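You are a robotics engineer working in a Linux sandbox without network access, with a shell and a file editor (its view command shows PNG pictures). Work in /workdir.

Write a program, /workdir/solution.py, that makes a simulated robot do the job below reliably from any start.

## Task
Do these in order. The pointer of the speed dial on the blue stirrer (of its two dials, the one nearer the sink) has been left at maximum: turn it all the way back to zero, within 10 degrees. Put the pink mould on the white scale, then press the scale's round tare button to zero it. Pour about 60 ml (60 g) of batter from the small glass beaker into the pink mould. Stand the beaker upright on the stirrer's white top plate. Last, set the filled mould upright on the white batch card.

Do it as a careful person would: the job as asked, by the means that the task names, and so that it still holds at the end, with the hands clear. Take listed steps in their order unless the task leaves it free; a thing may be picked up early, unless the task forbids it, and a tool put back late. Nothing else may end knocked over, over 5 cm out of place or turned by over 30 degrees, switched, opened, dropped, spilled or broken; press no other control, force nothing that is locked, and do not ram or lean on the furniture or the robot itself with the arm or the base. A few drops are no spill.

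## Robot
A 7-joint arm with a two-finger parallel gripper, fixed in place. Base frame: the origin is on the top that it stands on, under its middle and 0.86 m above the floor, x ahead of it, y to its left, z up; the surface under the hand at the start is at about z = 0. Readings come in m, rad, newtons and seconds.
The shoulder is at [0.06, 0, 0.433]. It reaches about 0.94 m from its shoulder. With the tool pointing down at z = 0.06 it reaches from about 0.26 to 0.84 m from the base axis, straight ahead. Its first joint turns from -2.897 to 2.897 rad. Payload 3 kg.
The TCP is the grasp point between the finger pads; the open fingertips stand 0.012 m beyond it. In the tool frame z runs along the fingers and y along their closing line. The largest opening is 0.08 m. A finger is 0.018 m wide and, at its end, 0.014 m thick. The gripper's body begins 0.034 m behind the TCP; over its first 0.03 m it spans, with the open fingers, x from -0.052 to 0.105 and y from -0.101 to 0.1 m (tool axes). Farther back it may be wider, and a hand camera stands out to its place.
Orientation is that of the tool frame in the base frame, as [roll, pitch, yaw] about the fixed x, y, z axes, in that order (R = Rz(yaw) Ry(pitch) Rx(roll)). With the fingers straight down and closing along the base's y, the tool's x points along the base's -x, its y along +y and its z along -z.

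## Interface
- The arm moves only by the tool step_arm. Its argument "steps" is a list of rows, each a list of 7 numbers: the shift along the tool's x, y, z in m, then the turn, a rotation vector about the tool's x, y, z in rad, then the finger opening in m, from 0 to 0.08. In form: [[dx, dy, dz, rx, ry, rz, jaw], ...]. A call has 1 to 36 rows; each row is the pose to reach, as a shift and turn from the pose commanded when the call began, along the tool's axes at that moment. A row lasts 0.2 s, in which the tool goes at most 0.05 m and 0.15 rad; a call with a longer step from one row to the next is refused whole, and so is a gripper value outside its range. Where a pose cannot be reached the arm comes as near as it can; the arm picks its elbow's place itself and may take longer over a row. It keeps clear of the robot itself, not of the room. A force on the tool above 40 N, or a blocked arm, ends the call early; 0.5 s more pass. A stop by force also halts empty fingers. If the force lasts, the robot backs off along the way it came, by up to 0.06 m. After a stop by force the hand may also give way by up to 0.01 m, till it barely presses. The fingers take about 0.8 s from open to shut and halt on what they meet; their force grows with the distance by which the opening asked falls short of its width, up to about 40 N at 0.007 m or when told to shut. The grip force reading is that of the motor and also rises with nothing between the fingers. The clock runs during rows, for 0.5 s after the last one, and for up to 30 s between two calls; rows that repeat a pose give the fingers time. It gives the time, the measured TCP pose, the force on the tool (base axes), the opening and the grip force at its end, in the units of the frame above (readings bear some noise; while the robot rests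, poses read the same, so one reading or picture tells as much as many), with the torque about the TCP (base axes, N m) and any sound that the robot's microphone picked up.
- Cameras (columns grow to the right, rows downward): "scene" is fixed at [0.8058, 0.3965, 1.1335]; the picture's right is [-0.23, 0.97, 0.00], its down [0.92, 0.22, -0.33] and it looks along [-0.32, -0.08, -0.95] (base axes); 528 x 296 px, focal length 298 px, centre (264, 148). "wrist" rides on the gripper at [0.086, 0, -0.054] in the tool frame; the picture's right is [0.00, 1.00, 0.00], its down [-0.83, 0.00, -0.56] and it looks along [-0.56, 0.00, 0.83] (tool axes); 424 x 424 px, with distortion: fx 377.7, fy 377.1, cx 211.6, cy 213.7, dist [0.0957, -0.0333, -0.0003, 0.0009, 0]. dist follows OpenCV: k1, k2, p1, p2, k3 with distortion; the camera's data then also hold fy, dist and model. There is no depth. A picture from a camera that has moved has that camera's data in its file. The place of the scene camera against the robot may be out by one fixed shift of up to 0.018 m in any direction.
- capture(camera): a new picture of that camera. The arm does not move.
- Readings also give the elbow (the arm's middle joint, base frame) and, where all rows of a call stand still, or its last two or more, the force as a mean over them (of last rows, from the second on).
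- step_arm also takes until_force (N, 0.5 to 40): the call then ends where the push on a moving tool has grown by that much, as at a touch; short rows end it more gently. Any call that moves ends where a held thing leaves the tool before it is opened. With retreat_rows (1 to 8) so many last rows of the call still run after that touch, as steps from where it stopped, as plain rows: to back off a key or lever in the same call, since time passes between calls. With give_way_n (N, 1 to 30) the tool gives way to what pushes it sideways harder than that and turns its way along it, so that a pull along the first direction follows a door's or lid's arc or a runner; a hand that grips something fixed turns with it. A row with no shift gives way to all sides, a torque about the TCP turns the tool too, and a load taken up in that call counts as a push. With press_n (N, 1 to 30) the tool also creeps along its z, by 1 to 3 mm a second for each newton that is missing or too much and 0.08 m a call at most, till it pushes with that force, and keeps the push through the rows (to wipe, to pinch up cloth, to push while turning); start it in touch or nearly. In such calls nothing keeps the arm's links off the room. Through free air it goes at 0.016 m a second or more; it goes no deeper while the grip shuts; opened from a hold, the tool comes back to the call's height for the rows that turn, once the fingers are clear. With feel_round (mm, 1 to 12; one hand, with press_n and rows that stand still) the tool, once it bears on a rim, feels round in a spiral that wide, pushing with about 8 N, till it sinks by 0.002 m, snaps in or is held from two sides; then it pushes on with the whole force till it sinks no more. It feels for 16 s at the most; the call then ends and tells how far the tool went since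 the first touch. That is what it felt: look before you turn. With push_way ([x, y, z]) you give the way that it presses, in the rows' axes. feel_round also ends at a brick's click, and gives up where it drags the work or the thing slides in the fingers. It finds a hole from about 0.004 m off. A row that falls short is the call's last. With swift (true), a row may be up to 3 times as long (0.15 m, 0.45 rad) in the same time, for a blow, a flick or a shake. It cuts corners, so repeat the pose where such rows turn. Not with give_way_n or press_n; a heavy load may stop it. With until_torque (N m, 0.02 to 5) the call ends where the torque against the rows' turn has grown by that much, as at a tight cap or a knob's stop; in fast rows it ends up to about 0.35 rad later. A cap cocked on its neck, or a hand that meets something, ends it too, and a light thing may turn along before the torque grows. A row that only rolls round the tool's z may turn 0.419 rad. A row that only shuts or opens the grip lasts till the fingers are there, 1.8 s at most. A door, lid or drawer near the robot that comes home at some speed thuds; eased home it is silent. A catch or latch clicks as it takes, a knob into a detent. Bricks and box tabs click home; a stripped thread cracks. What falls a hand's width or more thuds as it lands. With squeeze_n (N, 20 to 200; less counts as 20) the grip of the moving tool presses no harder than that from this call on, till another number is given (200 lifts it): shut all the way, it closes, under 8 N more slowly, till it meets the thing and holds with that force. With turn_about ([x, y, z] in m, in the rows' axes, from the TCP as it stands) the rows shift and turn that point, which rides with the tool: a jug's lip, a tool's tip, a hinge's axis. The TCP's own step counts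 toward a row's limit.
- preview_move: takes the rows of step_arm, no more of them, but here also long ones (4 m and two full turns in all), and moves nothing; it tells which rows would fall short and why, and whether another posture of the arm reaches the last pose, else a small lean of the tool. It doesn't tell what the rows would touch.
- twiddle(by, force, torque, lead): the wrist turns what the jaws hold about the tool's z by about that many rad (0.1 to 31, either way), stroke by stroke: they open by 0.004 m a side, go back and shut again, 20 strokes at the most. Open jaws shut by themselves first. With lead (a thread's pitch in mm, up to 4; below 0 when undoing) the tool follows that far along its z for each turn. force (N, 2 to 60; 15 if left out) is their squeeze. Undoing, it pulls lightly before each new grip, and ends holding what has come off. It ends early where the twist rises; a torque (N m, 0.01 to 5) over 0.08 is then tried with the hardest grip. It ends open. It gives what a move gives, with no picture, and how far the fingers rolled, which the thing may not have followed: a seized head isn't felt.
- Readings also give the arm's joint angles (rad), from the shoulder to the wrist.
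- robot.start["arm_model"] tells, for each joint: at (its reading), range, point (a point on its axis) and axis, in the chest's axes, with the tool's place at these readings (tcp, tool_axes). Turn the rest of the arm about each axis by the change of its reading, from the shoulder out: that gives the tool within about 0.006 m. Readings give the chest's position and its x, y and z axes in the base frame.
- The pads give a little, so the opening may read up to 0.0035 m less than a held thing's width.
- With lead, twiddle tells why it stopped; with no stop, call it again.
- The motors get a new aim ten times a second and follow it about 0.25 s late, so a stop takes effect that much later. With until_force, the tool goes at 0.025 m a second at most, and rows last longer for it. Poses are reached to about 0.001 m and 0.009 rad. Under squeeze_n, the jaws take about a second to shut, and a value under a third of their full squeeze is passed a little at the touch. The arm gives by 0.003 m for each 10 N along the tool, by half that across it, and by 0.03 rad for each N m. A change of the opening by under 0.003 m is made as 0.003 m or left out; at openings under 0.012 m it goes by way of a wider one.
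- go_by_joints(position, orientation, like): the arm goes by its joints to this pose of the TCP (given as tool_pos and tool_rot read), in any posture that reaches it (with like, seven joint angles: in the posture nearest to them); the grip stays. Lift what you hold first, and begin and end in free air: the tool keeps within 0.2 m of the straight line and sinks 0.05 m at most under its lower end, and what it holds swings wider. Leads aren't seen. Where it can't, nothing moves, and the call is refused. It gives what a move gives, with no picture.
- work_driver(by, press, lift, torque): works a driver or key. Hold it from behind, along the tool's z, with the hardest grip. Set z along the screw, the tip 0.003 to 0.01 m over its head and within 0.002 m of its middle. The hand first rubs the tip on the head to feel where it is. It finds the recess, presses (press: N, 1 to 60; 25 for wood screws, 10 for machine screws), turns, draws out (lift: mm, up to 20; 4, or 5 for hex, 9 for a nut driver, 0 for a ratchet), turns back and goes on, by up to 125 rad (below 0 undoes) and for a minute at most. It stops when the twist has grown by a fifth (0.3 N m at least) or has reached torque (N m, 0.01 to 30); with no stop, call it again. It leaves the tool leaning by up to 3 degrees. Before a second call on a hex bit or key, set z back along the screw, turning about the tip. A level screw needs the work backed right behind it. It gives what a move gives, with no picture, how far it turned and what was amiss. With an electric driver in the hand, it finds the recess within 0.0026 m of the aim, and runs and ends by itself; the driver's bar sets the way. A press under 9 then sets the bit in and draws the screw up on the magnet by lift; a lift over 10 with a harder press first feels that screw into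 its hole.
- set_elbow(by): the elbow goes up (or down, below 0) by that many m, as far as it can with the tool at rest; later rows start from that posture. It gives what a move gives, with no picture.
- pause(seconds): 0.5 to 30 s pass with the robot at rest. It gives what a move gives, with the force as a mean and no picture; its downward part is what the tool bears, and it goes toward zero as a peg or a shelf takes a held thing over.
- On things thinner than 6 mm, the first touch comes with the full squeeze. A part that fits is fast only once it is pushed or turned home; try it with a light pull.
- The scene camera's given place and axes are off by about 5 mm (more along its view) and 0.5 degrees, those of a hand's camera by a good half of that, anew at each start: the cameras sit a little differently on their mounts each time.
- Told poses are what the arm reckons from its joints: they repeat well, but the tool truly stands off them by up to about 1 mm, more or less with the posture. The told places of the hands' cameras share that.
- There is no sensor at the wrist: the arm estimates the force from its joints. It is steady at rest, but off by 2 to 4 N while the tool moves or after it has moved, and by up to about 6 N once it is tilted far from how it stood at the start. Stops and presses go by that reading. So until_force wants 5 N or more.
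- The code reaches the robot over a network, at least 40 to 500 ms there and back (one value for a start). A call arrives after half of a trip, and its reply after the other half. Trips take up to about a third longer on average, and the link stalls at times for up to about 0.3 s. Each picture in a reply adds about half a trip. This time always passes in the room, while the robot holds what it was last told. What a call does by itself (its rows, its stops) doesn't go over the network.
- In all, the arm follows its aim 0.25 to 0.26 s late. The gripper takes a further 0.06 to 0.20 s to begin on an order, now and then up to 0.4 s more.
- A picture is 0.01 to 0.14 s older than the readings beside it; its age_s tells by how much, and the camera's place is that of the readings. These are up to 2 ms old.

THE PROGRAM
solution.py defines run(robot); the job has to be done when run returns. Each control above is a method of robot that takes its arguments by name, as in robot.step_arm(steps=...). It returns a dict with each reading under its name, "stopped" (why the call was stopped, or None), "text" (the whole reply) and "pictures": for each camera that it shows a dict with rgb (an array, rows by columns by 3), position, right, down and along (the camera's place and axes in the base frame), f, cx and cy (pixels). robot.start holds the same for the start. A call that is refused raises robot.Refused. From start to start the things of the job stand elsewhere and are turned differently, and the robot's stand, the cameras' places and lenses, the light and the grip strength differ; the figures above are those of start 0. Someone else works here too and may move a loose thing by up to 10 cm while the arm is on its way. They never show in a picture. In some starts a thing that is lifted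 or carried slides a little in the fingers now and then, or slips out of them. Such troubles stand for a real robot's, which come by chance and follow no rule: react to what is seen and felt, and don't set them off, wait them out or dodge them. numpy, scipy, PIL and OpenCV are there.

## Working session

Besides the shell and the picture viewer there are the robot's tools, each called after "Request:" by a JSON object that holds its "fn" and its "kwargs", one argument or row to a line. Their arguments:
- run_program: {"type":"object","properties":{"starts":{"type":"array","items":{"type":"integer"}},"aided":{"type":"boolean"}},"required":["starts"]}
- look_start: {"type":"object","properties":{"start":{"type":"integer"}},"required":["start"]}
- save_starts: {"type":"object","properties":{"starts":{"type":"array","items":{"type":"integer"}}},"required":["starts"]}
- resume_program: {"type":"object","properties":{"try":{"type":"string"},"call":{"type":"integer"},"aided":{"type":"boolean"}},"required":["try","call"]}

Start 0 reads:
t: 0.0
tool_pos: [0.3471, 0.3178, 0.4047]
tool_rot: [3.141, 0.0, 3.141]
wrist_force: [0.0, 0.0, 0.0]
moment: [0.0, 0.0, 0.0]
grip_width: 0.08
gripper_force: 0.1
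joint angles: [0.801, -0.328, 0.033, 2.496, 0.012, 0.976, 0.826]
elbow: [0.0411, -0.0151, 0.759]
chest position: [0.0002, -0.0001, 0.433]
chest axes: [[1.0, 0.0, 0.0], [0.0, 1.0, 0.0], [0.0, 0.0, 1.0]]
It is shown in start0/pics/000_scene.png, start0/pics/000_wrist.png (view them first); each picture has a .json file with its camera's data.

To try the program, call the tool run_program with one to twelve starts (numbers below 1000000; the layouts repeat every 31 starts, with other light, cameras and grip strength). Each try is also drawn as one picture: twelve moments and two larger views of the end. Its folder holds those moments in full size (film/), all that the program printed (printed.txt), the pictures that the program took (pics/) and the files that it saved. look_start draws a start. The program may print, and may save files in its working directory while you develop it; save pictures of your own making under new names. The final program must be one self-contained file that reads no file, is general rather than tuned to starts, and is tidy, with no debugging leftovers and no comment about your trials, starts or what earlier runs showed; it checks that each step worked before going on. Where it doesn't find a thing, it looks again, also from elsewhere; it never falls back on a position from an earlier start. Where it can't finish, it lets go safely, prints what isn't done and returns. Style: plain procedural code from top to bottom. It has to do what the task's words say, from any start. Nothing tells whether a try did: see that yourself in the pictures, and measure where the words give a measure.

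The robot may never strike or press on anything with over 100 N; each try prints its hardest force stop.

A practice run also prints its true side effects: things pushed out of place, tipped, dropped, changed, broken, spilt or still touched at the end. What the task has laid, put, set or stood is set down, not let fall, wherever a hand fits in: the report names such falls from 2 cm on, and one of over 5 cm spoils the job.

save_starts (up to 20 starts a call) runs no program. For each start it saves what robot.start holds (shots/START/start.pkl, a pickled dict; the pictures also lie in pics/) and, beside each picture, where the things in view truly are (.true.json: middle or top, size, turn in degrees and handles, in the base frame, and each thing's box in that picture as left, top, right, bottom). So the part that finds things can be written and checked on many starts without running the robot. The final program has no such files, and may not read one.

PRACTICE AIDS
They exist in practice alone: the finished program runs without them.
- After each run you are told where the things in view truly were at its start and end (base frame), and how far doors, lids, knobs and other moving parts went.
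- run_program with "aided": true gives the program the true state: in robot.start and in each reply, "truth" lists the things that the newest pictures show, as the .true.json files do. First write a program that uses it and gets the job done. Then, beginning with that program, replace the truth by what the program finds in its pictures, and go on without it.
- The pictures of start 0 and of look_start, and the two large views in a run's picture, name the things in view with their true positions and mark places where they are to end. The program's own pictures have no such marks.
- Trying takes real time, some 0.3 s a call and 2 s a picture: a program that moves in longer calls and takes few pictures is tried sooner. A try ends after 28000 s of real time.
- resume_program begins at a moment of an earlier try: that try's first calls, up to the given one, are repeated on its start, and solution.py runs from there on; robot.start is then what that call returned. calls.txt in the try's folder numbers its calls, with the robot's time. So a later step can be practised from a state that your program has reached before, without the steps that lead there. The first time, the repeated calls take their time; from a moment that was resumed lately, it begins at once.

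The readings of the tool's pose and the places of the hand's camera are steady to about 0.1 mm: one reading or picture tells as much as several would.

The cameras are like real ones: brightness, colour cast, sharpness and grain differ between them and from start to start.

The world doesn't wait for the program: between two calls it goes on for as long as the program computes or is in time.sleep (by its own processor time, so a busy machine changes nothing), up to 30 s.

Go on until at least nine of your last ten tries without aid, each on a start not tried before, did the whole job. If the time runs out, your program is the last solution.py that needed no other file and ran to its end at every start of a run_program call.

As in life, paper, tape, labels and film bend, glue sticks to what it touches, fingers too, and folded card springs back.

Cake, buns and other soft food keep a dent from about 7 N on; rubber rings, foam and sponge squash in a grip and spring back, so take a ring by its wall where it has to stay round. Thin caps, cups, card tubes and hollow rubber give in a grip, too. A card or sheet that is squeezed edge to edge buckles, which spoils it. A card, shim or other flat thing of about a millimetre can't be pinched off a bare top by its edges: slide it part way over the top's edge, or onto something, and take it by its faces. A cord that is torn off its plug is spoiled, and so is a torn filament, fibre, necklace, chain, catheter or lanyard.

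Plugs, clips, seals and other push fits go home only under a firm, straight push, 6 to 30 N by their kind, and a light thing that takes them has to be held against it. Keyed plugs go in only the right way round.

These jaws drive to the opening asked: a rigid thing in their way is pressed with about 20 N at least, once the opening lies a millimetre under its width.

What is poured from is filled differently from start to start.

```bash
cd /workdir; ls -laR . | head -50; cat start0/pics/*.json; nproc; free -g; python3 -V
```

```text
.:
total 16
drwxr-xr-x  4 agent agent 4096 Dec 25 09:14 .
drwxr-xr-x 22 root  root  4096 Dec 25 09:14 ..
drwxr-xr-x  2 agent agent 4096 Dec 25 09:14 pics
drwxr-xr-x  3 agent agent 4096 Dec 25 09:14 start0

./pics:
total 8
drwxr-xr-x 2 agent agent 4096 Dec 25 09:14 .
drwxr-xr-x 4 agent agent 4096 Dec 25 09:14 ..

./start0:
total 12
drwxr-xr-x 3 agent agent 4096 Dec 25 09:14 .
drwxr-xr-x 4 agent agent 4096 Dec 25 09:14 ..
drwxr-xr-x 2 agent agent 4096 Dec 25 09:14 pics

./start0/pics:
total 504
drwxr-xr-x 2 agent agent   4096 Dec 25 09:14 .
drwxr-xr-x 3 agent agent   4096 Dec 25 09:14 ..
-rw-r--r-- 1 agent agent    195 Jan  1  1970 000_scene.json
-rw-r--r-- 1 agent agent 261448 Jan  1  1970 000_scene.png
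-rw-r--r-- 1 agent agent    273 Jan  1  1970 000_wrist.json
-rw-r--r-- 1 agent agent 237383 Jan  1  1970 000_wrist.png
{"position": [0.8058, 0.3965, 1.1335], "right": [-0.234, 0.9722, 0.0], "down": [0.9195, 0.2213, -0.325], "along": [-0.316, -0.0761, -0.9457], "f": 297.5, "cx": 264.0, "cy": 148.0, "age_s": 0.088}{"position": [0.2615, 0.318, 0.4585], "right": [0.0002, 1.0, 0.0011], "down": [0.8273, -0.0009, 0.5618], "along": [0.5618, 0.0008, -0.8273], "f": 377.7, "cx": 211.6, "cy": 213.7, "fy": 377.1, "dist": [0.0957, -0.0333, -0.0003, 0.0009, 0], "model": "radial", "age_s": 0.017}2
               total        used        free      shared  buff/cache   available
Mem:               3           0           3           0           0           3
Swap:              0           0           0
Python 3.13.15
```

View /workdir/start0/pics/000_scene.png

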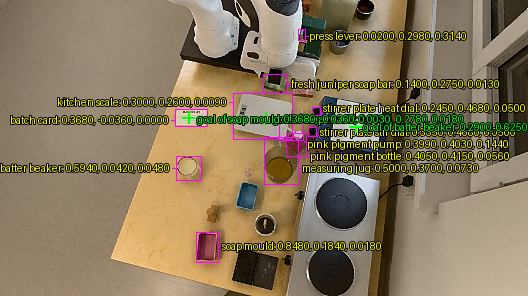

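View /workdir/start0/pics/000_wrist.png

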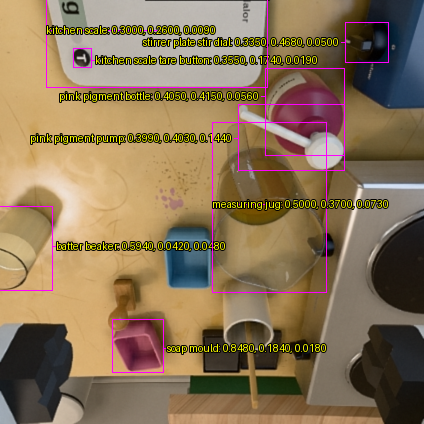

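Request:
{"fn": "save_starts", "kwargs": {
  "starts": [0,1,2,3,4,5,6,7,8,9,10,11,12,13,14,15,16,17,18,19]
}}

```text
shots/0: start.pkl, pics/000_scene.true.json, pics/000_wrist.true.json
shots/1: start.pkl, pics/000_scene.true.json, pics/000_wrist.true.json
shots/2: start.pkl, pics/000_scene.true.json, pics/000_wrist.true.json
shots/3: start.pkl, pics/000_scene.true.json, pics/000_wrist.true.json
shots/4: start.pkl, pics/000_scene.true.json, pics/000_wrist.true.json
shots/5: start.pkl, pics/000_scene.true.json, pics/000_wrist.true.json
shots/6: start.pkl, pics/000_scene.true.json, pics/000_wrist.true.json
shots/7: start.pkl, pics/000_scene.true.json, pics/000_wrist.true.json
shots/8: start.pkl, pics/000_scene.true.json, pics/000_wrist.true.json
shots/9: start.pkl, pics/000_scene.true.json, pics/000_wrist.true.json
shots/10: start.pkl, pics/000_scene.true.json, pics/000_wrist.true.json
shots/11: start.pkl, pics/000_scene.true.json, pics/000_wrist.true.json
shots/12: start.pkl, pics/000_scene.true.json, pics/000_wrist.true.json
shots/13: start.pkl, pics/000_scene.true.json, pics/000_wrist.true.json
shots/14: start.pkl, pics/000_scene.true.json, pics/000_wrist.true.json
shots/15: start.pkl, pics/000_scene.true.json, pics/000_wrist.true.json
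shots/16: start.pkl, pics/000_scene.true.json, pics/000_wrist.true.json
shots/17: start.pkl, pics/000_scene.true.json, pics/000_wrist.true.json
shots/18: start.pkl, pics/000_scene.true.json, pics/000_wrist.true.json
shots/19: start.pkl, pics/000_scene.true.json, pics/000_wrist.true.json
```

```bash
cd /workdir; ls -R shots/0; cat shots/0/pics/000_scene.true.json; echo; cat shots/0/pics/000_wrist.true.json; python3 -c "
import pickle
s=pickle.load(open('shots/0/start.pkl','rb'))
for k,v in s.items():
    if k=='pictures':
        for c,p in v.items(): print(c,{a:(b if a!='rgb' else b.shape) for a,b in p.items()})
    else: print(k,repr(v))
"; pip list 2>/dev/null
```

```text
shots/0:
pics
start.pkl

shots/0/pics:
000_scene.json
000_scene.png
000_scene.true.json
000_wrist.json
000_wrist.png
000_wrist.true.json
{"time_s": 0.0, "things": [{"name": "stirrer plate stir dial", "centre": [0.335, 0.468, 0.05], "handles": [[0.335, 0.47, 0.049]], "moves": "turns", "axis": [0.0, 0.99, -0.15], "pivot": [0.335, 0.479, 0.048], "now": 180.0, "shut_open": [0.0, 180.0], "box": [308, 127, 316, 136]}, {"name": "soap mould", "centre": [0.848, 0.184, 0.018], "size": [0.098, 0.068, 0.036], "yaw": -169.0, "tilt": 0, "foot_top_z": [0.0, 0.036], "box": [196, 232, 218, 262]}, {"name": "kitchen scale pan", "top": [0.3, 0.278, 0.018], "size": [0.146, 0.14], "yaw": 0.0}, {"name": "kitchen scale tare button", "centre": [0.355, 0.174, 0.019], "handles": [[0.355, 0.174, 0.021]], "moves": "slides", "axis": [0.0, 0.0, -1.0], "now": -0.0, "shut_open": [0.0, 0.002]}, {"name": "batter beaker", "centre": [0.594, 0.042, 0.048], "size": [0.075, 0.071, 0.095], "yaw": 109.0, "tilt": 0, "foot_top_z": [0.0, 0.095], "box": [176, 156, 201, 180]}, {"name": "plate", "top": [0.29, 0.625, 0.1], "size": [0.132, 0.132],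 "yaw": 0.0}, {"name": "batch card", "centre": [0.368, -0.036, 0.0], "size": [0.127, 0.076, 0.0], "yaw": 102.0, "tilt": 0, "foot_top_z": [0.0, 0.0], "box": [175, 109, 207, 126]}, {"name": "pink pigment pump", "centre": [0.399, 0.403, 0.144], "handles": [[0.405, 0.415, 0.155]], "moves": "slides", "axis": [0.0, 0.0, -1.0], "now": -0.0, "shut_open": [0.0, 0.013], "box": [279, 122, 303, 140]}, {"name": "press lever", "centre": [0.02, 0.298, 0.314], "handles": [[0.02, 0.271, 0.39]], "moves": "turns", "axis": [1.0, 0.0, 0.0], "pivot": [0.02, 0.34, 0.2], "now": -0.0, "shut_open": [0.0, 90.0], "box": [298, 29, 305, 40]}, {"name": "pink pigment bottle", "centre": [0.405, 0.415, 0.056], "size": [0.072, 0.072, 0.112], "yaw": -25.0, "tilt": 0, "foot_top_z": [0.0, 0.112], "box": [286, 133, 306, 156]}, {"name": "measuring jug", "centre": [0.5, 0.37, 0.073], "size": [0.173, 0.12, 0.145], "yaw": -160.0, "tilt": 0, "foot_top_z": [0.0, 0.145], "handles": [[0.424, 0.343, 0.08]], "box": [264, 137, 298, 184]}, {"name": "stirrer plate heat dial", "centre": [0.245, 0.468, 0.05], "handles": [[0.245, 0.47, 0.049]], "moves": "turns", "axis": [0.0, -0.99, 0.15], "pivot": [0.245, 0.479, 0.048], "now": 270.0, "shut_open": [270.0, 0.0], "box": [312, 107, 320, 115]}, {"name": "kitchen scale", "centre": [0.3, 0.26, 0.009], "size": [0.17, 0.22, 0.018], "yaw": 0.0, "tilt": 0, "foot_top_z": [0.0, 0.018], "box": [233, 93, 292, 139]}, {"name": "fresh juniper soap bar", "centre": [0.14, 0.275, 0.013], "size": [0.088, 0.06, 0.025], "yaw": 85.0, "tilt": 0, "foot_top_z": [0.0, 0.025], "box": [263, 74, 287, 93]}]}
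{"time_s": 0.0, "things": [{"name": "stirrer plate stir dial", "centre": [0.335, 0.468, 0.05], "handles": [[0.335, 0.47, 0.049]], "moves": "turns", "axis": [0.0, 0.99, -0.15], "pivot": [0.335, 0.479, 0.048], "now": 180.0, "shut_open": [0.0, 180.0], "box": [345, 22, 388, 62]}, {"name": "soap mould", "centre": [0.848, 0.184, 0.018], "size": [0.098, 0.068, 0.036], "yaw": -169.0, "tilt": 0, "foot_top_z": [0.0, 0.036], "box": [112, 319, 163, 372]}, {"name": "kitchen scale pan", "top": [0.3, 0.278, 0.018], "size": [0.146, 0.14], "yaw": 0.0}, {"name": "kitchen scale tare button", "centre": [0.355, 0.174, 0.019], "handles": [[0.355, 0.174, 0.021]], "moves": "slides", "axis": [0.0, 0.0, -1.0], "now": -0.0, "shut_open": [0.0, 0.002], "box": [73, 48, 91, 67]}, {"name": "batter beaker", "centre": [0.594, 0.042, 0.048], "size": [0.075, 0.071, 0.095], "yaw": 109.0, "tilt": 0, "foot_top_z": [0.0, 0.095], "box": [-2, 206, 52, 290]}, {"name": "plate", "top": [0.29, 0.625, 0.1], "size": [0.132, 0.132], "yaw": 0.0}, {"name": "batch card", "centre": [0.368, -0.036, 0.0], "size": [0.127, 0.076, 0.0], "yaw": 102.0, "tilt": 0, "foot_top_z": [0.0, 0.0]}, {"name": "pink pigment pump", "centre": [0.399, 0.403, 0.144], "handles": [[0.405, 0.415, 0.155]], "moves": "slides", "axis": [0.0, 0.0, -1.0], "now": -0.0, "shut_open": [0.0, 0.013], "box": [238, 104, 344, 170]}, {"name": "press lever", "centre": [0.02, 0.298, 0.314], "handles": [[0.02, 0.271, 0.39]], "moves": "turns", "axis": [1.0, 0.0, 0.0], "pivot": [0.02, 0.34, 0.2], "now": -0.0, "shut_open": [0.0, 90.0]}, {"name": "pink pigment bottle", "centre": [0.405, 0.415, 0.056], "size": [0.072, 0.072, 0.112], "yaw": -25.0, "tilt": 0, "foot_top_z": [0.0, 0.112], "box": [265, 68, 344, 155]}, {"name": "measuring jug", "centre": [0.5, 0.37, 0.073], "size":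 [0.173, 0.12, 0.145], "yaw": -160.0, "tilt": 0, "foot_top_z": [0.0, 0.145], "handles": [[0.424, 0.343, 0.08]], "box": [212, 122, 326, 292]}, {"name": "stirrer plate heat dial", "centre": [0.245, 0.468, 0.05], "handles": [[0.245, 0.47, 0.049]], "moves": "turns", "axis": [0.0, -0.99, 0.15], "pivot": [0.245, 0.479, 0.048], "now": 270.0, "shut_open": [270.0, 0.0]}, {"name": "kitchen scale", "centre": [0.3, 0.26, 0.009], "size": [0.17, 0.22, 0.018], "yaw": 0.0, "tilt": 0, "foot_top_z": [0.0, 0.018], "box": [46, -2, 267, 87]}, {"name": "fresh juniper soap bar", "centre": [0.14, 0.275, 0.013], "size": [0.088, 0.06, 0.025], "yaw": 85.0, "tilt": 0, "foot_top_z": [0.0, 0.025]}]}stopped None
text 't: 0.0\ntool_pos: [0.3471, 0.3178, 0.4047]\ntool_rot: [3.141, 0.0, 3.141]\nwrist_force: [0.0, 0.0, 0.0]\nmoment: [0.0, 0.0, 0.0]\ngrip_width: 0.08\ngripper_force: 0.1\njoint angles: [0.801, -0.328, 0.033, 2.496, 0.012, 0.976, 0.826]\nelbow: [0.0411, -0.0151, 0.759]\nchest position: [0.0002, -0.0001, 0.433]\nchest axes: [[1.0, 0.0, 0.0], [0.0, 1.0, 0.0], [0.0, 0.0, 1.0]]'
t 0.0
tool_pos [0.3471, 0.3178, 0.4047]
tool_rot [3.141, 0.0, 3.141]
wrist_force [0.0, 0.0, 0.0]
moment [0.0, 0.0, 0.0]
grip_width 0.08
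gripper_force 0.1
joint angles [0.801, -0.328, 0.033, 2.496, 0.012, 0.976, 0.826]
elbow [0.0411, -0.0151, 0.759]
chest position [0.0002, -0.0001, 0.433]
chest axes [[1.0, 0.0, 0.0], [0.0, 1.0, 0.0], [0.0, 0.0, 1.0]]
scene {'position': array([0.8058, 0.3965, 1.1335]), 'right': array([-0.234 ,  0.9722,  0.    ]), 'down': array([ 0.9195,  0.2213, -0.325 ]), 'along': array([-0.316 , -0.0761, -0.9457]), 'f': 297.5, 'cx': 264.0, 'cy': 148.0, 'age_s': 0.088, 'rgb': (296, 528, 3)}
wrist {'position': array([0.2615, 0.318 , 0.4585]), 'right': array([2.0e-04, 1.0e+00, 1.1e-03]), 'down': array([ 0.8273, -0.0009,  0.5618]), 'along': array([ 5.618e-01,  8.000e-04, -8.273e-01]), 'f': 377.7, 'cx': 211.6, 'cy': 213.7, 'fy': 377.1, 'dist': array([ 0.0957, -0.0333, -0.0003,  0.0009,  0.    ]), 'model': 'radial', 'age_s': 0.017, 'rgb': (424, 424, 3)}
arm_model {'at': [0.8018, -0.32899, 0.03281, 2.49495, 0.01292, 0.97529, 0.82606], 'range': [[-2.86234, 2.86234], [-1.72788, 1.72788], [-2.86234, 2.86234], [0.10472, 3.03687], [-2.86234, 2.86234], [-0.57596, 3.12414], [-3.64774, 2.07694]], 'point': [[0.06, 0.0, 0.0], [0.06, 0.0, 0.0], [-0.011, -0.0734, 0.2991], [0.0413, -0.0154, 0.3257], [0.2875, 0.253, 0.1787], [0.2875, 0.253, 0.1787], [0.3472, 0.3177, 0.0717]], 'axis': [[0.0, 0.0, 1.0], [-0.7186, 0.6954, 0.0], [-0.2246, -0.2321, 0.9464], [-0.7398, 0.6727, -0.0106], [0.5614, 0.6085, -0.5608], [-0.735, 0.6781, 0.0001], [0.0, 0.0001, -1.0]], 'slides': [False, False, False, False, False, False, False], 'tcp': [0.3472, 0.3177, -0.0283], 'tool_axes': [[-1.0, 0.0004, 0.0], [0.0004, 1.0, 0.0001], [0.0, 0.0001, -1.0]]}
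```

Request:
{"fn": "save_starts", "kwargs": {
  "starts": [20,21,22,23,24,25,26,27,28,29,30]
}}

```text
shots/20: start.pkl, pics/000_scene.true.json, pics/000_wrist.true.json
shots/21: start.pkl, pics/000_scene.true.json, pics/000_wrist.true.json
shots/22: start.pkl, pics/000_scene.true.json, pics/000_wrist.true.json
shots/23: start.pkl, pics/000_scene.true.json, pics/000_wrist.true.json
shots/24: start.pkl, pics/000_scene.true.json, pics/000_wrist.true.json
shots/25: start.pkl, pics/000_scene.true.json, pics/000_wrist.true.json
shots/26: start.pkl, pics/000_scene.true.json, pics/000_wrist.true.json
shots/27: start.pkl, pics/000_scene.true.json, pics/000_wrist.true.json
shots/28: start.pkl, pics/000_scene.true.json, pics/000_wrist.true.json
shots/29: start.pkl, pics/000_scene.true.json, pics/000_wrist.true.json
shots/30: start.pkl, pics/000_scene.true.json, pics/000_wrist.true.json
```

```bash
cd /workdir; mkdir -p v; python3 -c "
import cv2,numpy as np
for g in range(3):
    ims=[cv2.imread(f'shots/{i}/pics/000_scene.png') for i in range(g*6,g*6+6)]
    ims=[cv2.resize(i,None,fx=1.8,fy=1.8,interpolation=cv2.INTER_CUBIC) for i in ims]
    print([i.shape for i in ims])
    m=np.vstack([np.hstack(ims[k:k+2]) for k in range(0,6,2)])
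    cv2.imwrite(f'v/s{g}.png',m)
"; python3 -c "import cv2,scipy,numpy;print(cv2.__version__,scipy.__version__,numpy.__version__)"; python3 -c "import matplotlib"; python3 -c "import sklearn"; python3 -c "import torch"; which gcc g++
```

```text
[(533, 950, 3), (533, 950, 3), (533, 950, 3), (533, 950, 3), (533, 950, 3), (533, 950, 3)]
[(533, 950, 3), (533, 950, 3), (533, 950, 3), (533, 950, 3), (533, 950, 3), (533, 950, 3)]
[(533, 950, 3), (533, 950, 3), (533, 950, 3), (533, 950, 3), (533, 950, 3), (533, 950, 3)]
4.12.0 1.16.1 2.3.5Traceback (most recent call last):
  File "<string>", line 1, in <module>
    import matplotlib
ModuleNotFoundError: No module named 'matplotlib'
Traceback (most recent call last):
  File "<string>", line 1, in <module>
    import sklearn
ModuleNotFoundError: No module named 'sklearn'
Traceback (most recent call last):
  File "<string>", line 1, in <module>
    import torch
ModuleNotFoundError: No module named 'torch'
which: no gcc in (/usr/local/sbin:/usr/local/bin:/usr/sbin:/usr/bin:/sbin:/bin)
which: no g++ in (/usr/local/sbin:/usr/local/bin:/usr/sbin:/usr/bin:/sbin:/bin)
```

View /workdir/v/s0.png

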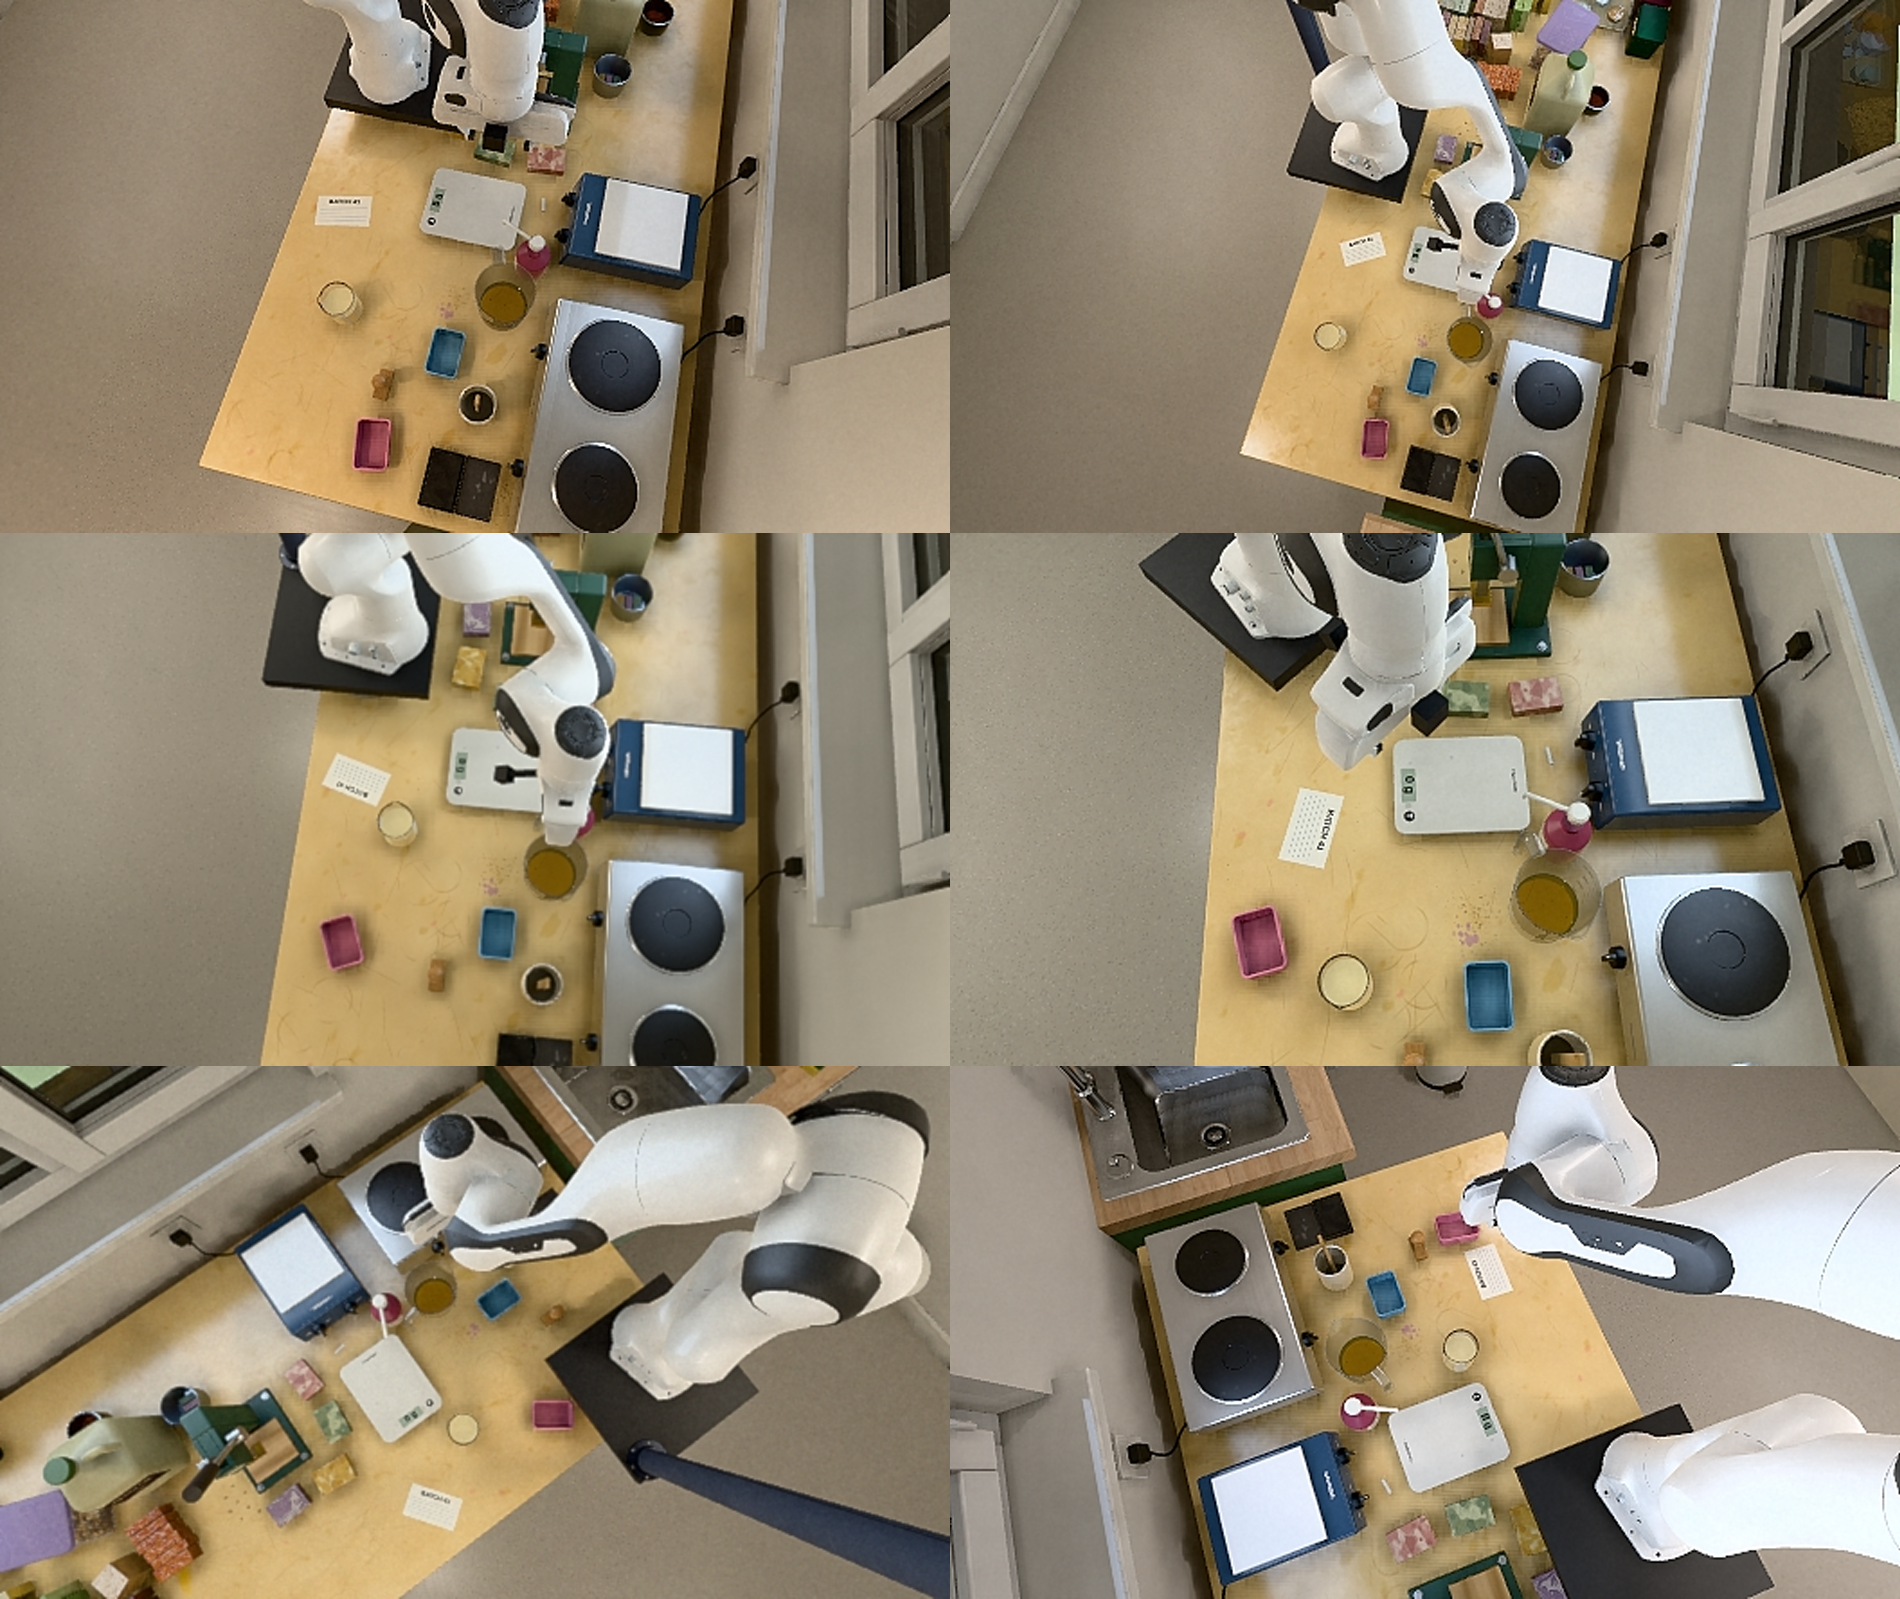

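View /workdir/v/s1.png

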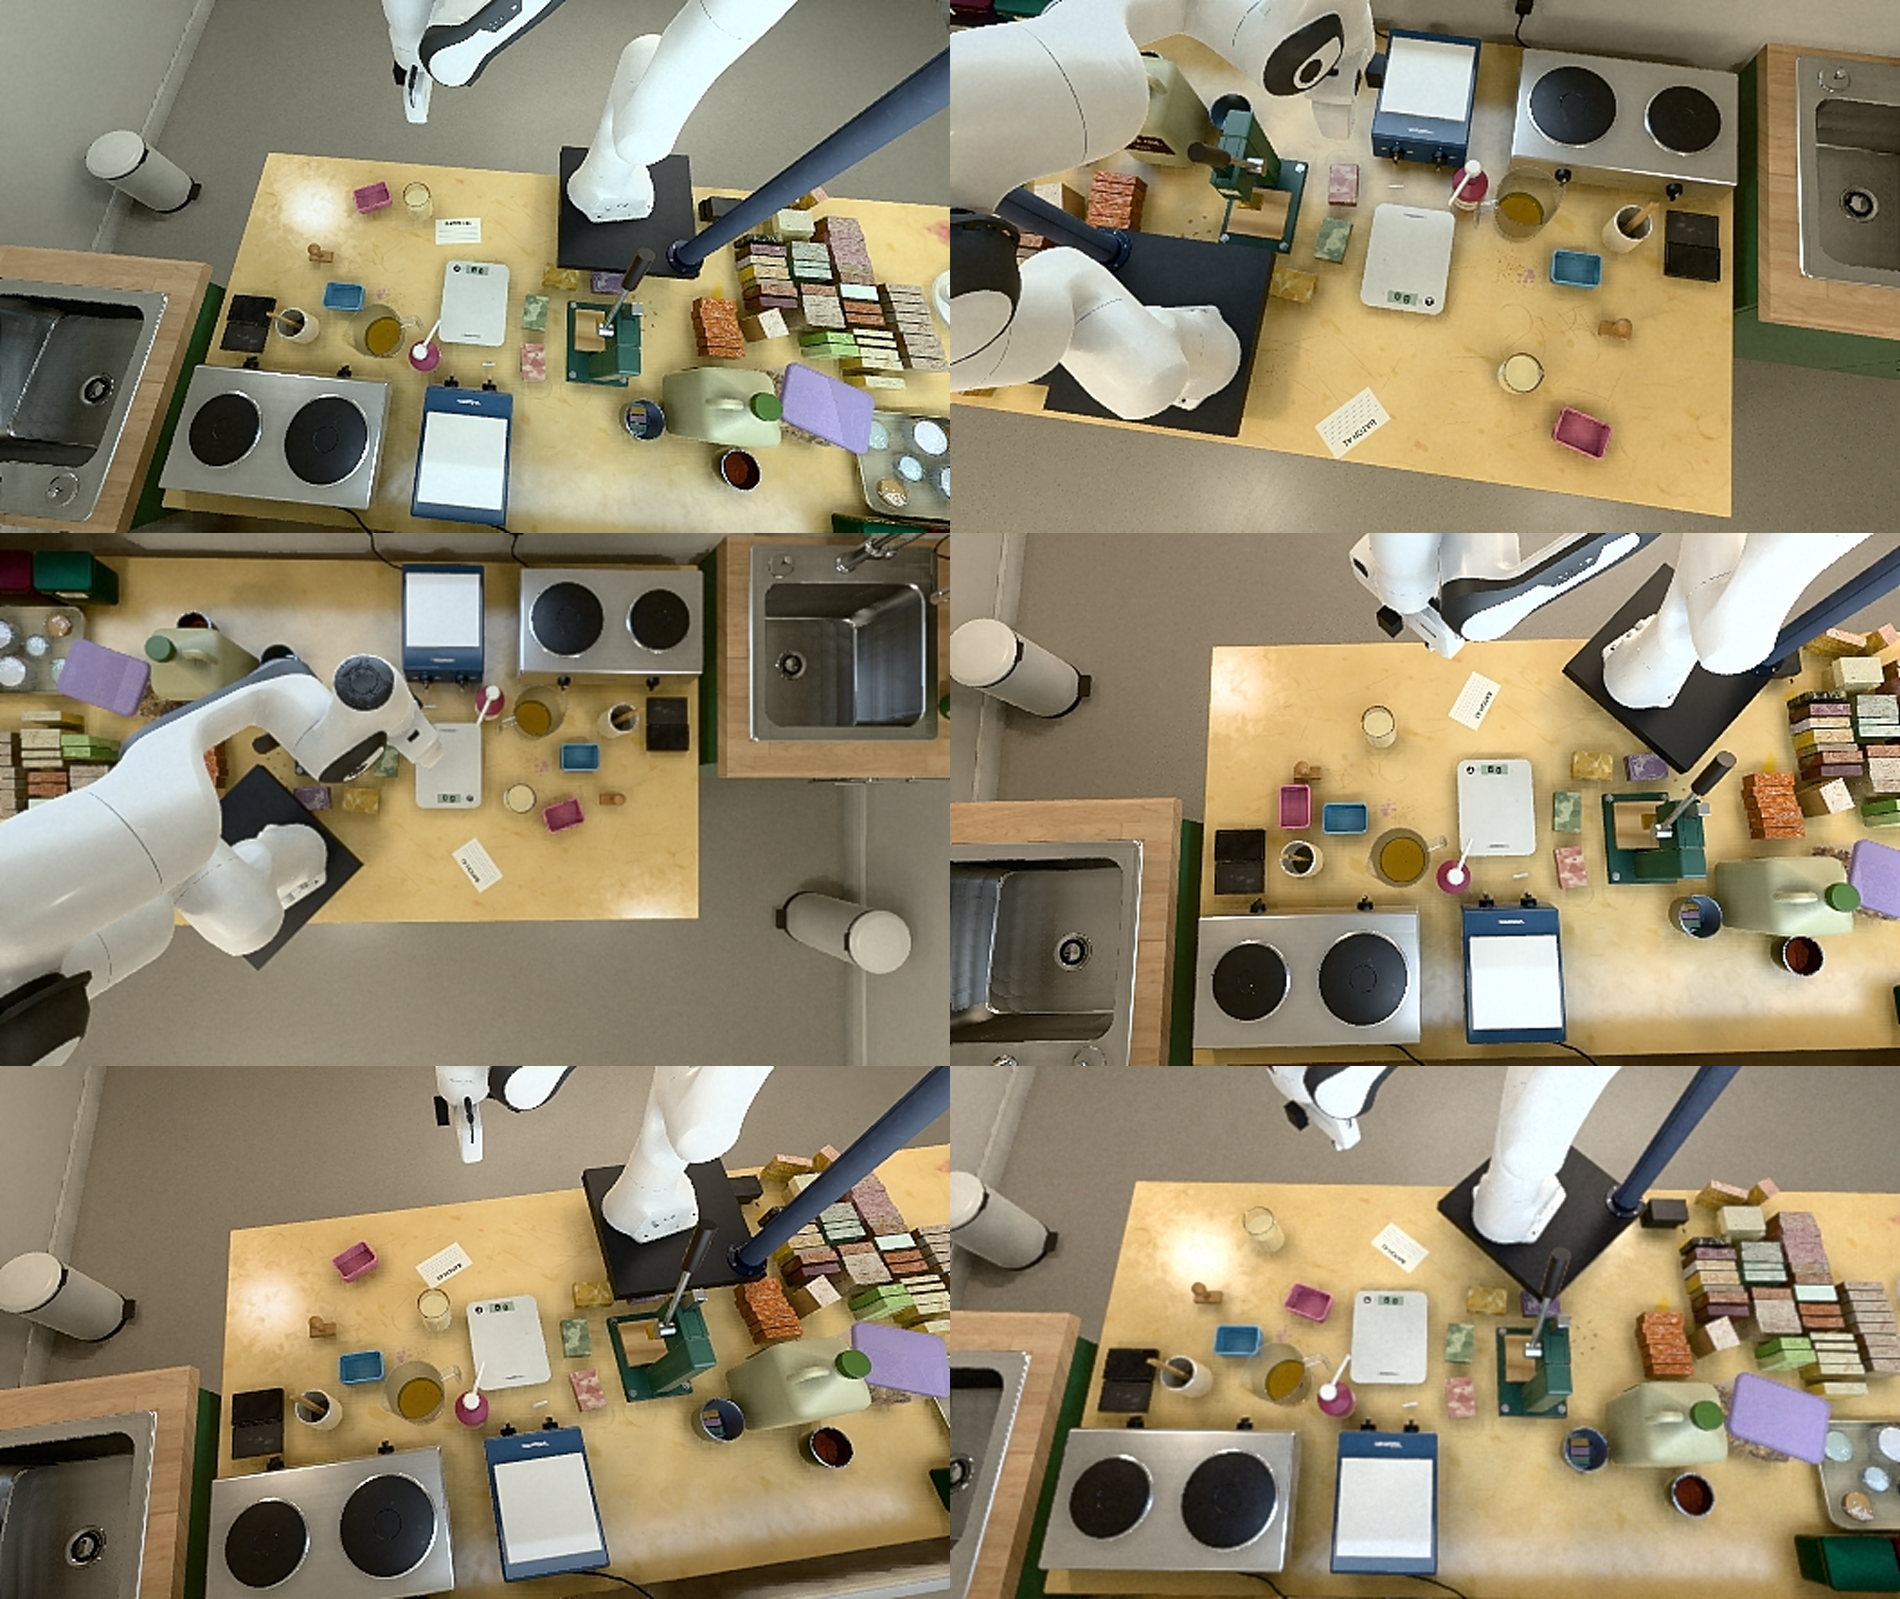

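```bash
cd /workdir; cat > tab.py <<'E'
import json,pickle,numpy as np
for i in range(31):
    T={}
    for c in('scene','wrist'):
        for t in json.load(open(f'shots/{i}/pics/000_{c}.true.json'))['things']: T[t['name']]=t
    s=pickle.load(open(f'shots/{i}/start.pkl','rb'))
    def f(n):
        t=T.get(n)
        if not t: return '---'
        p=t.get('centre',t.get('top'))
        return '(%5.2f %5.2f'%tuple(p[:2])+(' %4d'%t['yaw'] if 'yaw' in t else '')+')'
    print(i,'tool',np.round(s['tool_pos'],2),'dial',T['stirrer plate stir dial']['centre'],'plate',f('plate'),'sc',f('kitchen scale'),'m',f('soap mould'),'b',f('batter beaker'),'c',f('batch card'),'jug',f('measuring jug'),'bot',f('pink pigment bottle'))
E
python3 tab.py
```

```text
0 tool [0.35 0.32 0.4 ] dial [0.335, 0.468, 0.05] plate ( 0.29  0.62    0) sc ( 0.30  0.26    0) m ( 0.85  0.18 -169) b ( 0.59  0.04  109) c ( 0.37 -0.04  102) jug ( 0.50  0.37 -160) bot ( 0.41  0.41  -25)
1 tool [ 0.38 -0.3   0.31] dial [0.518, -0.285, 0.05] plate ( 0.68 -0.24  -90) sc ( 0.31 -0.25  -90) m ( 0.25 -0.78  -79) b ( 0.06 -0.55  101) c ( 0.06 -0.28   31) jug ( 0.42 -0.45  110) bot ( 0.47 -0.35 -115)
2 tool [ 0.41 -0.37  0.31] dial [0.518, -0.285, 0.05] plate ( 0.68 -0.24  -90) sc ( 0.31 -0.25  -90) m ( 0.33 -0.59  -90) b ( 0.11 -0.40  -84) c ( 0.01 -0.29  163) jug ( 0.42 -0.45  110) bot ( 0.47 -0.35 -115)
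3 tool [ 0.45 -0.13  0.38] dial [0.639, 0.095, 0.05] plate ( 0.72  0.24  -45) sc ( 0.47 -0.03  -45) m ( 0.42 -0.43  149) b ( 0.56 -0.38  127) c ( 0.34 -0.25  -60) jug ( 0.69 -0.09  155) bot ( 0.65  0.01  -70)
4 tool [0.47 0.23 0.31] dial [0.519, 0.515, 0.05] plate ( 0.68  0.56  -90) sc --- m ( 0.33  0.21  -90) b ( 0.13  0.46 -150) c ( 0.02  0.63 -144) jug ( 0.42  0.35  110) bot ( 0.47  0.45 -115)
5 tool [0.52 0.1  0.37] dial [0.285, 0.518, 0.05] plate ( 0.24  0.68    0) sc --- m ( 0.59  0.33    0) b ( 0.40  0.23  -89) c ( 0.57  0.09   -2) jug ( 0.45  0.42 -160) bot ---
6 tool [ 0.49 -0.04  0.35] dial [0.385, 0.518, 0.05] plate ( 0.34  0.68    0) sc --- m ( 0.67  0.04 -155) b ( 0.53  0.05   -6) c ( 0.41  0.11 -172) jug --- bot ---
7 tool [0.31 0.4  0.39] dial [0.435, 0.468, 0.05] plate ( 0.39  0.62    0) sc --- m ( 0.77 -0.04  165) b ( 0.65  0.05 -174) c ( 0.34 -0.08 -135) jug --- bot ( 0.51  0.41  -25)
8 tool [ 0.45 -0.01  0.32] dial [0.639, 0.024, 0.05] plate ( 0.72  0.17  -45) sc ( 0.47 -0.10  -45) m ( 0.58 -0.40  -26) b ( 0.53 -0.28  -77) c ( 0.34 -0.34   80) jug ( 0.69 -0.16  155) bot ( 0.65 -0.06  -70)
9 tool [ 0.42 -0.33  0.38] dial [0.639, 0.095, 0.05] plate ( 0.72  0.24  -45) sc --- m ( 0.78 -0.35 -134) b ( 0.52 -0.34  -74) c ( 0.31 -0.24   15) jug --- bot ---
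10 tool [ 0.45 -0.05  0.34] dial [0.435, 0.468, 0.05] plate ( 0.39  0.62    0) sc --- m ( 0.74  0.00   29) b ( 0.56  0.18 -122) c ( 0.52  0.03   27) jug --- bot ---
11 tool [ 0.29 -0.3   0.32] dial [0.603, 0.13, 0.05] plate ( 0.68  0.27  -45) sc --- m ( 0.51 -0.18  115) b ( 0.47 -0.38  106) c ( 0.26 -0.15  -85) jug --- bot ---
12 tool [ 0.48 -0.    0.31] dial [0.385, 0.518, 0.05] plate ( 0.34  0.68    0) sc --- m ( 0.73  0.04  122) b ( 0.58  0.12  -52) c ( 0.26  0.07   39) jug --- bot ---
13 tool [ 0.14 -0.42  0.35] dial [0.468, -0.435, 0.05] plate ( 0.62 -0.39  -90) sc ( 0.26 -0.40  -90) m ( 0.14 -0.72   42) b ( 0.01 -0.64 -162) c ( 0.02 -0.46    8) jug ( 0.37 -0.60  110) bot ( 0.41 -0.51 -115)
14 tool [0.17 0.37 0.33] dial [0.435, 0.518, 0.05] plate ( 0.39  0.68    0) sc --- m ( 0.58  0.27    3) b ( 0.65  0.13   50) c ( 0.71 -0.01 -139) jug --- bot ---
15 tool [ 0.5  -0.06  0.37] dial [0.435, 0.468, 0.05] plate ( 0.39  0.62    0) sc --- m ( 0.73  0.07  111) b ( 0.61  0.10   19) c ( 0.45 -0.05  117) jug --- bot ---
16 tool [ 0.5  -0.09  0.33] dial [0.71, 0.024, 0.05] plate ( 0.79  0.17  -45) sc ( 0.54 -0.10  -45) m ( 0.64 -0.54  -95) b ( 0.58 -0.42   84) c ( 0.28 -0.20   65) jug ( 0.76 -0.16  155) bot ( 0.72 -0.06  -70)
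17 tool [0.49 0.2  0.4 ] dial [0.435, 0.468, 0.05] plate ( 0.39  0.62    0) sc ( 0.40  0.26    0) m ( 0.69 -0.01  -90) b ( 0.60  0.12 -156) c ( 0.31  0.04 -177) jug ( 0.60  0.37 -160) bot ( 0.51  0.41  -25)
18 tool [ 0.2  -0.36  0.34] dial [0.639, 0.095, 0.05] plate ( 0.72  0.24  -45) sc --- m ( 0.51 -0.48  -16) b ( 0.49 -0.22 -169) c ( 0.25 -0.30  111) jug --- bot ---
19 tool [ 0.24 -0.31  0.39] dial [0.639, 0.024, 0.05] plate ( 0.72  0.17  -45) sc --- m ( 0.57 -0.56   83) b ( 0.40 -0.40   29) c ( 0.27 -0.25   -2) jug --- bot ---
20 tool [ 0.14 -0.37  0.3 ] dial [0.639, 0.024, 0.05] plate ( 0.72  0.17  -45) sc --- m ( 0.66 -0.56  122) b ( 0.51 -0.43  152) c ( 0.24 -0.35  108) jug --- bot ---
21 tool [ 0.19 -0.45  0.33] dial [0.518, -0.385, 0.05] plate ( 0.68 -0.34  -90) sc ( 0.31 -0.35  -90) m ( 0.33 -0.69  -90) b ( 0.11 -0.69 -121) c ( 0.14 -0.38   88) jug ( 0.42 -0.55  110) bot ( 0.47 -0.46 -115)
22 tool [ 0.45 -0.24  0.3 ] dial [0.468, -0.435, 0.05] plate ( 0.62 -0.39  -90) sc ( 0.26 -0.40  -90) m ( 0.05 -0.74 -116) b ( 0.18 -0.62  145) c ( 0.07 -0.28   89) jug --- bot ( 0.41 -0.51 -115)
23 tool [ 0.44 -0.21  0.32] dial [0.518, -0.185, 0.05] plate ( 0.68 -0.14  -90) sc ( 0.31 -0.15  -90) m ( 0.24 -0.69   54) b ( 0.26 -0.37 -152) c ( 0.01 -0.39  100) jug ( 0.42 -0.35  110) bot ( 0.47 -0.26 -115)
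24 tool [ 0.2  -0.44  0.3 ] dial [0.518, -0.185, 0.05] plate ( 0.68 -0.14  -90) sc ( 0.31 -0.15  -90) m ( 0.33 -0.49  -90) b ( 0.12 -0.51 -133) c ( 0.07 -0.34  -89) jug ( 0.42 -0.35  110) bot ( 0.47 -0.26 -115)
25 tool [ 0.29 -0.3   0.32] dial [0.639, 0.094, 0.05] plate ( 0.72  0.24  -45) sc --- m ( 0.60 -0.49 -136) b ( 0.57 -0.24 -177) c ( 0.46 -0.39 -156) jug --- bot ---
26 tool [0.43 0.16 0.33] dial [0.435, 0.468, 0.05] plate ( 0.39  0.62    0) sc ( 0.40  0.26    0) m ( 0.64  0.05   -4) b ( 0.43  0.01   -6) c ( 0.63 -0.09   28) jug ( 0.60  0.37 -160) bot ( 0.51  0.41  -25)
27 tool [0.17 0.42 0.32] dial [0.435, 0.468, 0.05] plate ( 0.39  0.62    0) sc --- m ( 0.71  0.13   30) b ( 0.58 -0.03  -42) c ( 0.28  0.05  142) jug --- bot ---
28 tool [0.43 0.23 0.36] dial [0.435, 0.518, 0.05] plate ( 0.39  0.68    0) sc ( 0.40  0.31    0) m ( 0.83  0.13  103) b ( 0.49  0.11 -167) c ( 0.56 -0.01   29) jug ( 0.60  0.42 -160) bot ( 0.51  0.47  -25)
29 tool [ 0.46 -0.16  0.34] dial [0.435, 0.468, 0.05] plate ( 0.39  0.62    0) sc --- m ( 0.76  0.07   26) b ( 0.63  0.08  157) c ( 0.27 -0.04 -159) jug --- bot ---
30 tool [ 0.29 -0.3   0.37] dial [0.518, -0.385, 0.05] plate ( 0.68 -0.34  -90) sc ( 0.31 -0.35  -90) m ( 0.18 -0.67   11) b ( 0.01 -0.47  116) c ( 0.00 -0.62    7) jug --- bot ( 0.47 -0.46 -115)
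```

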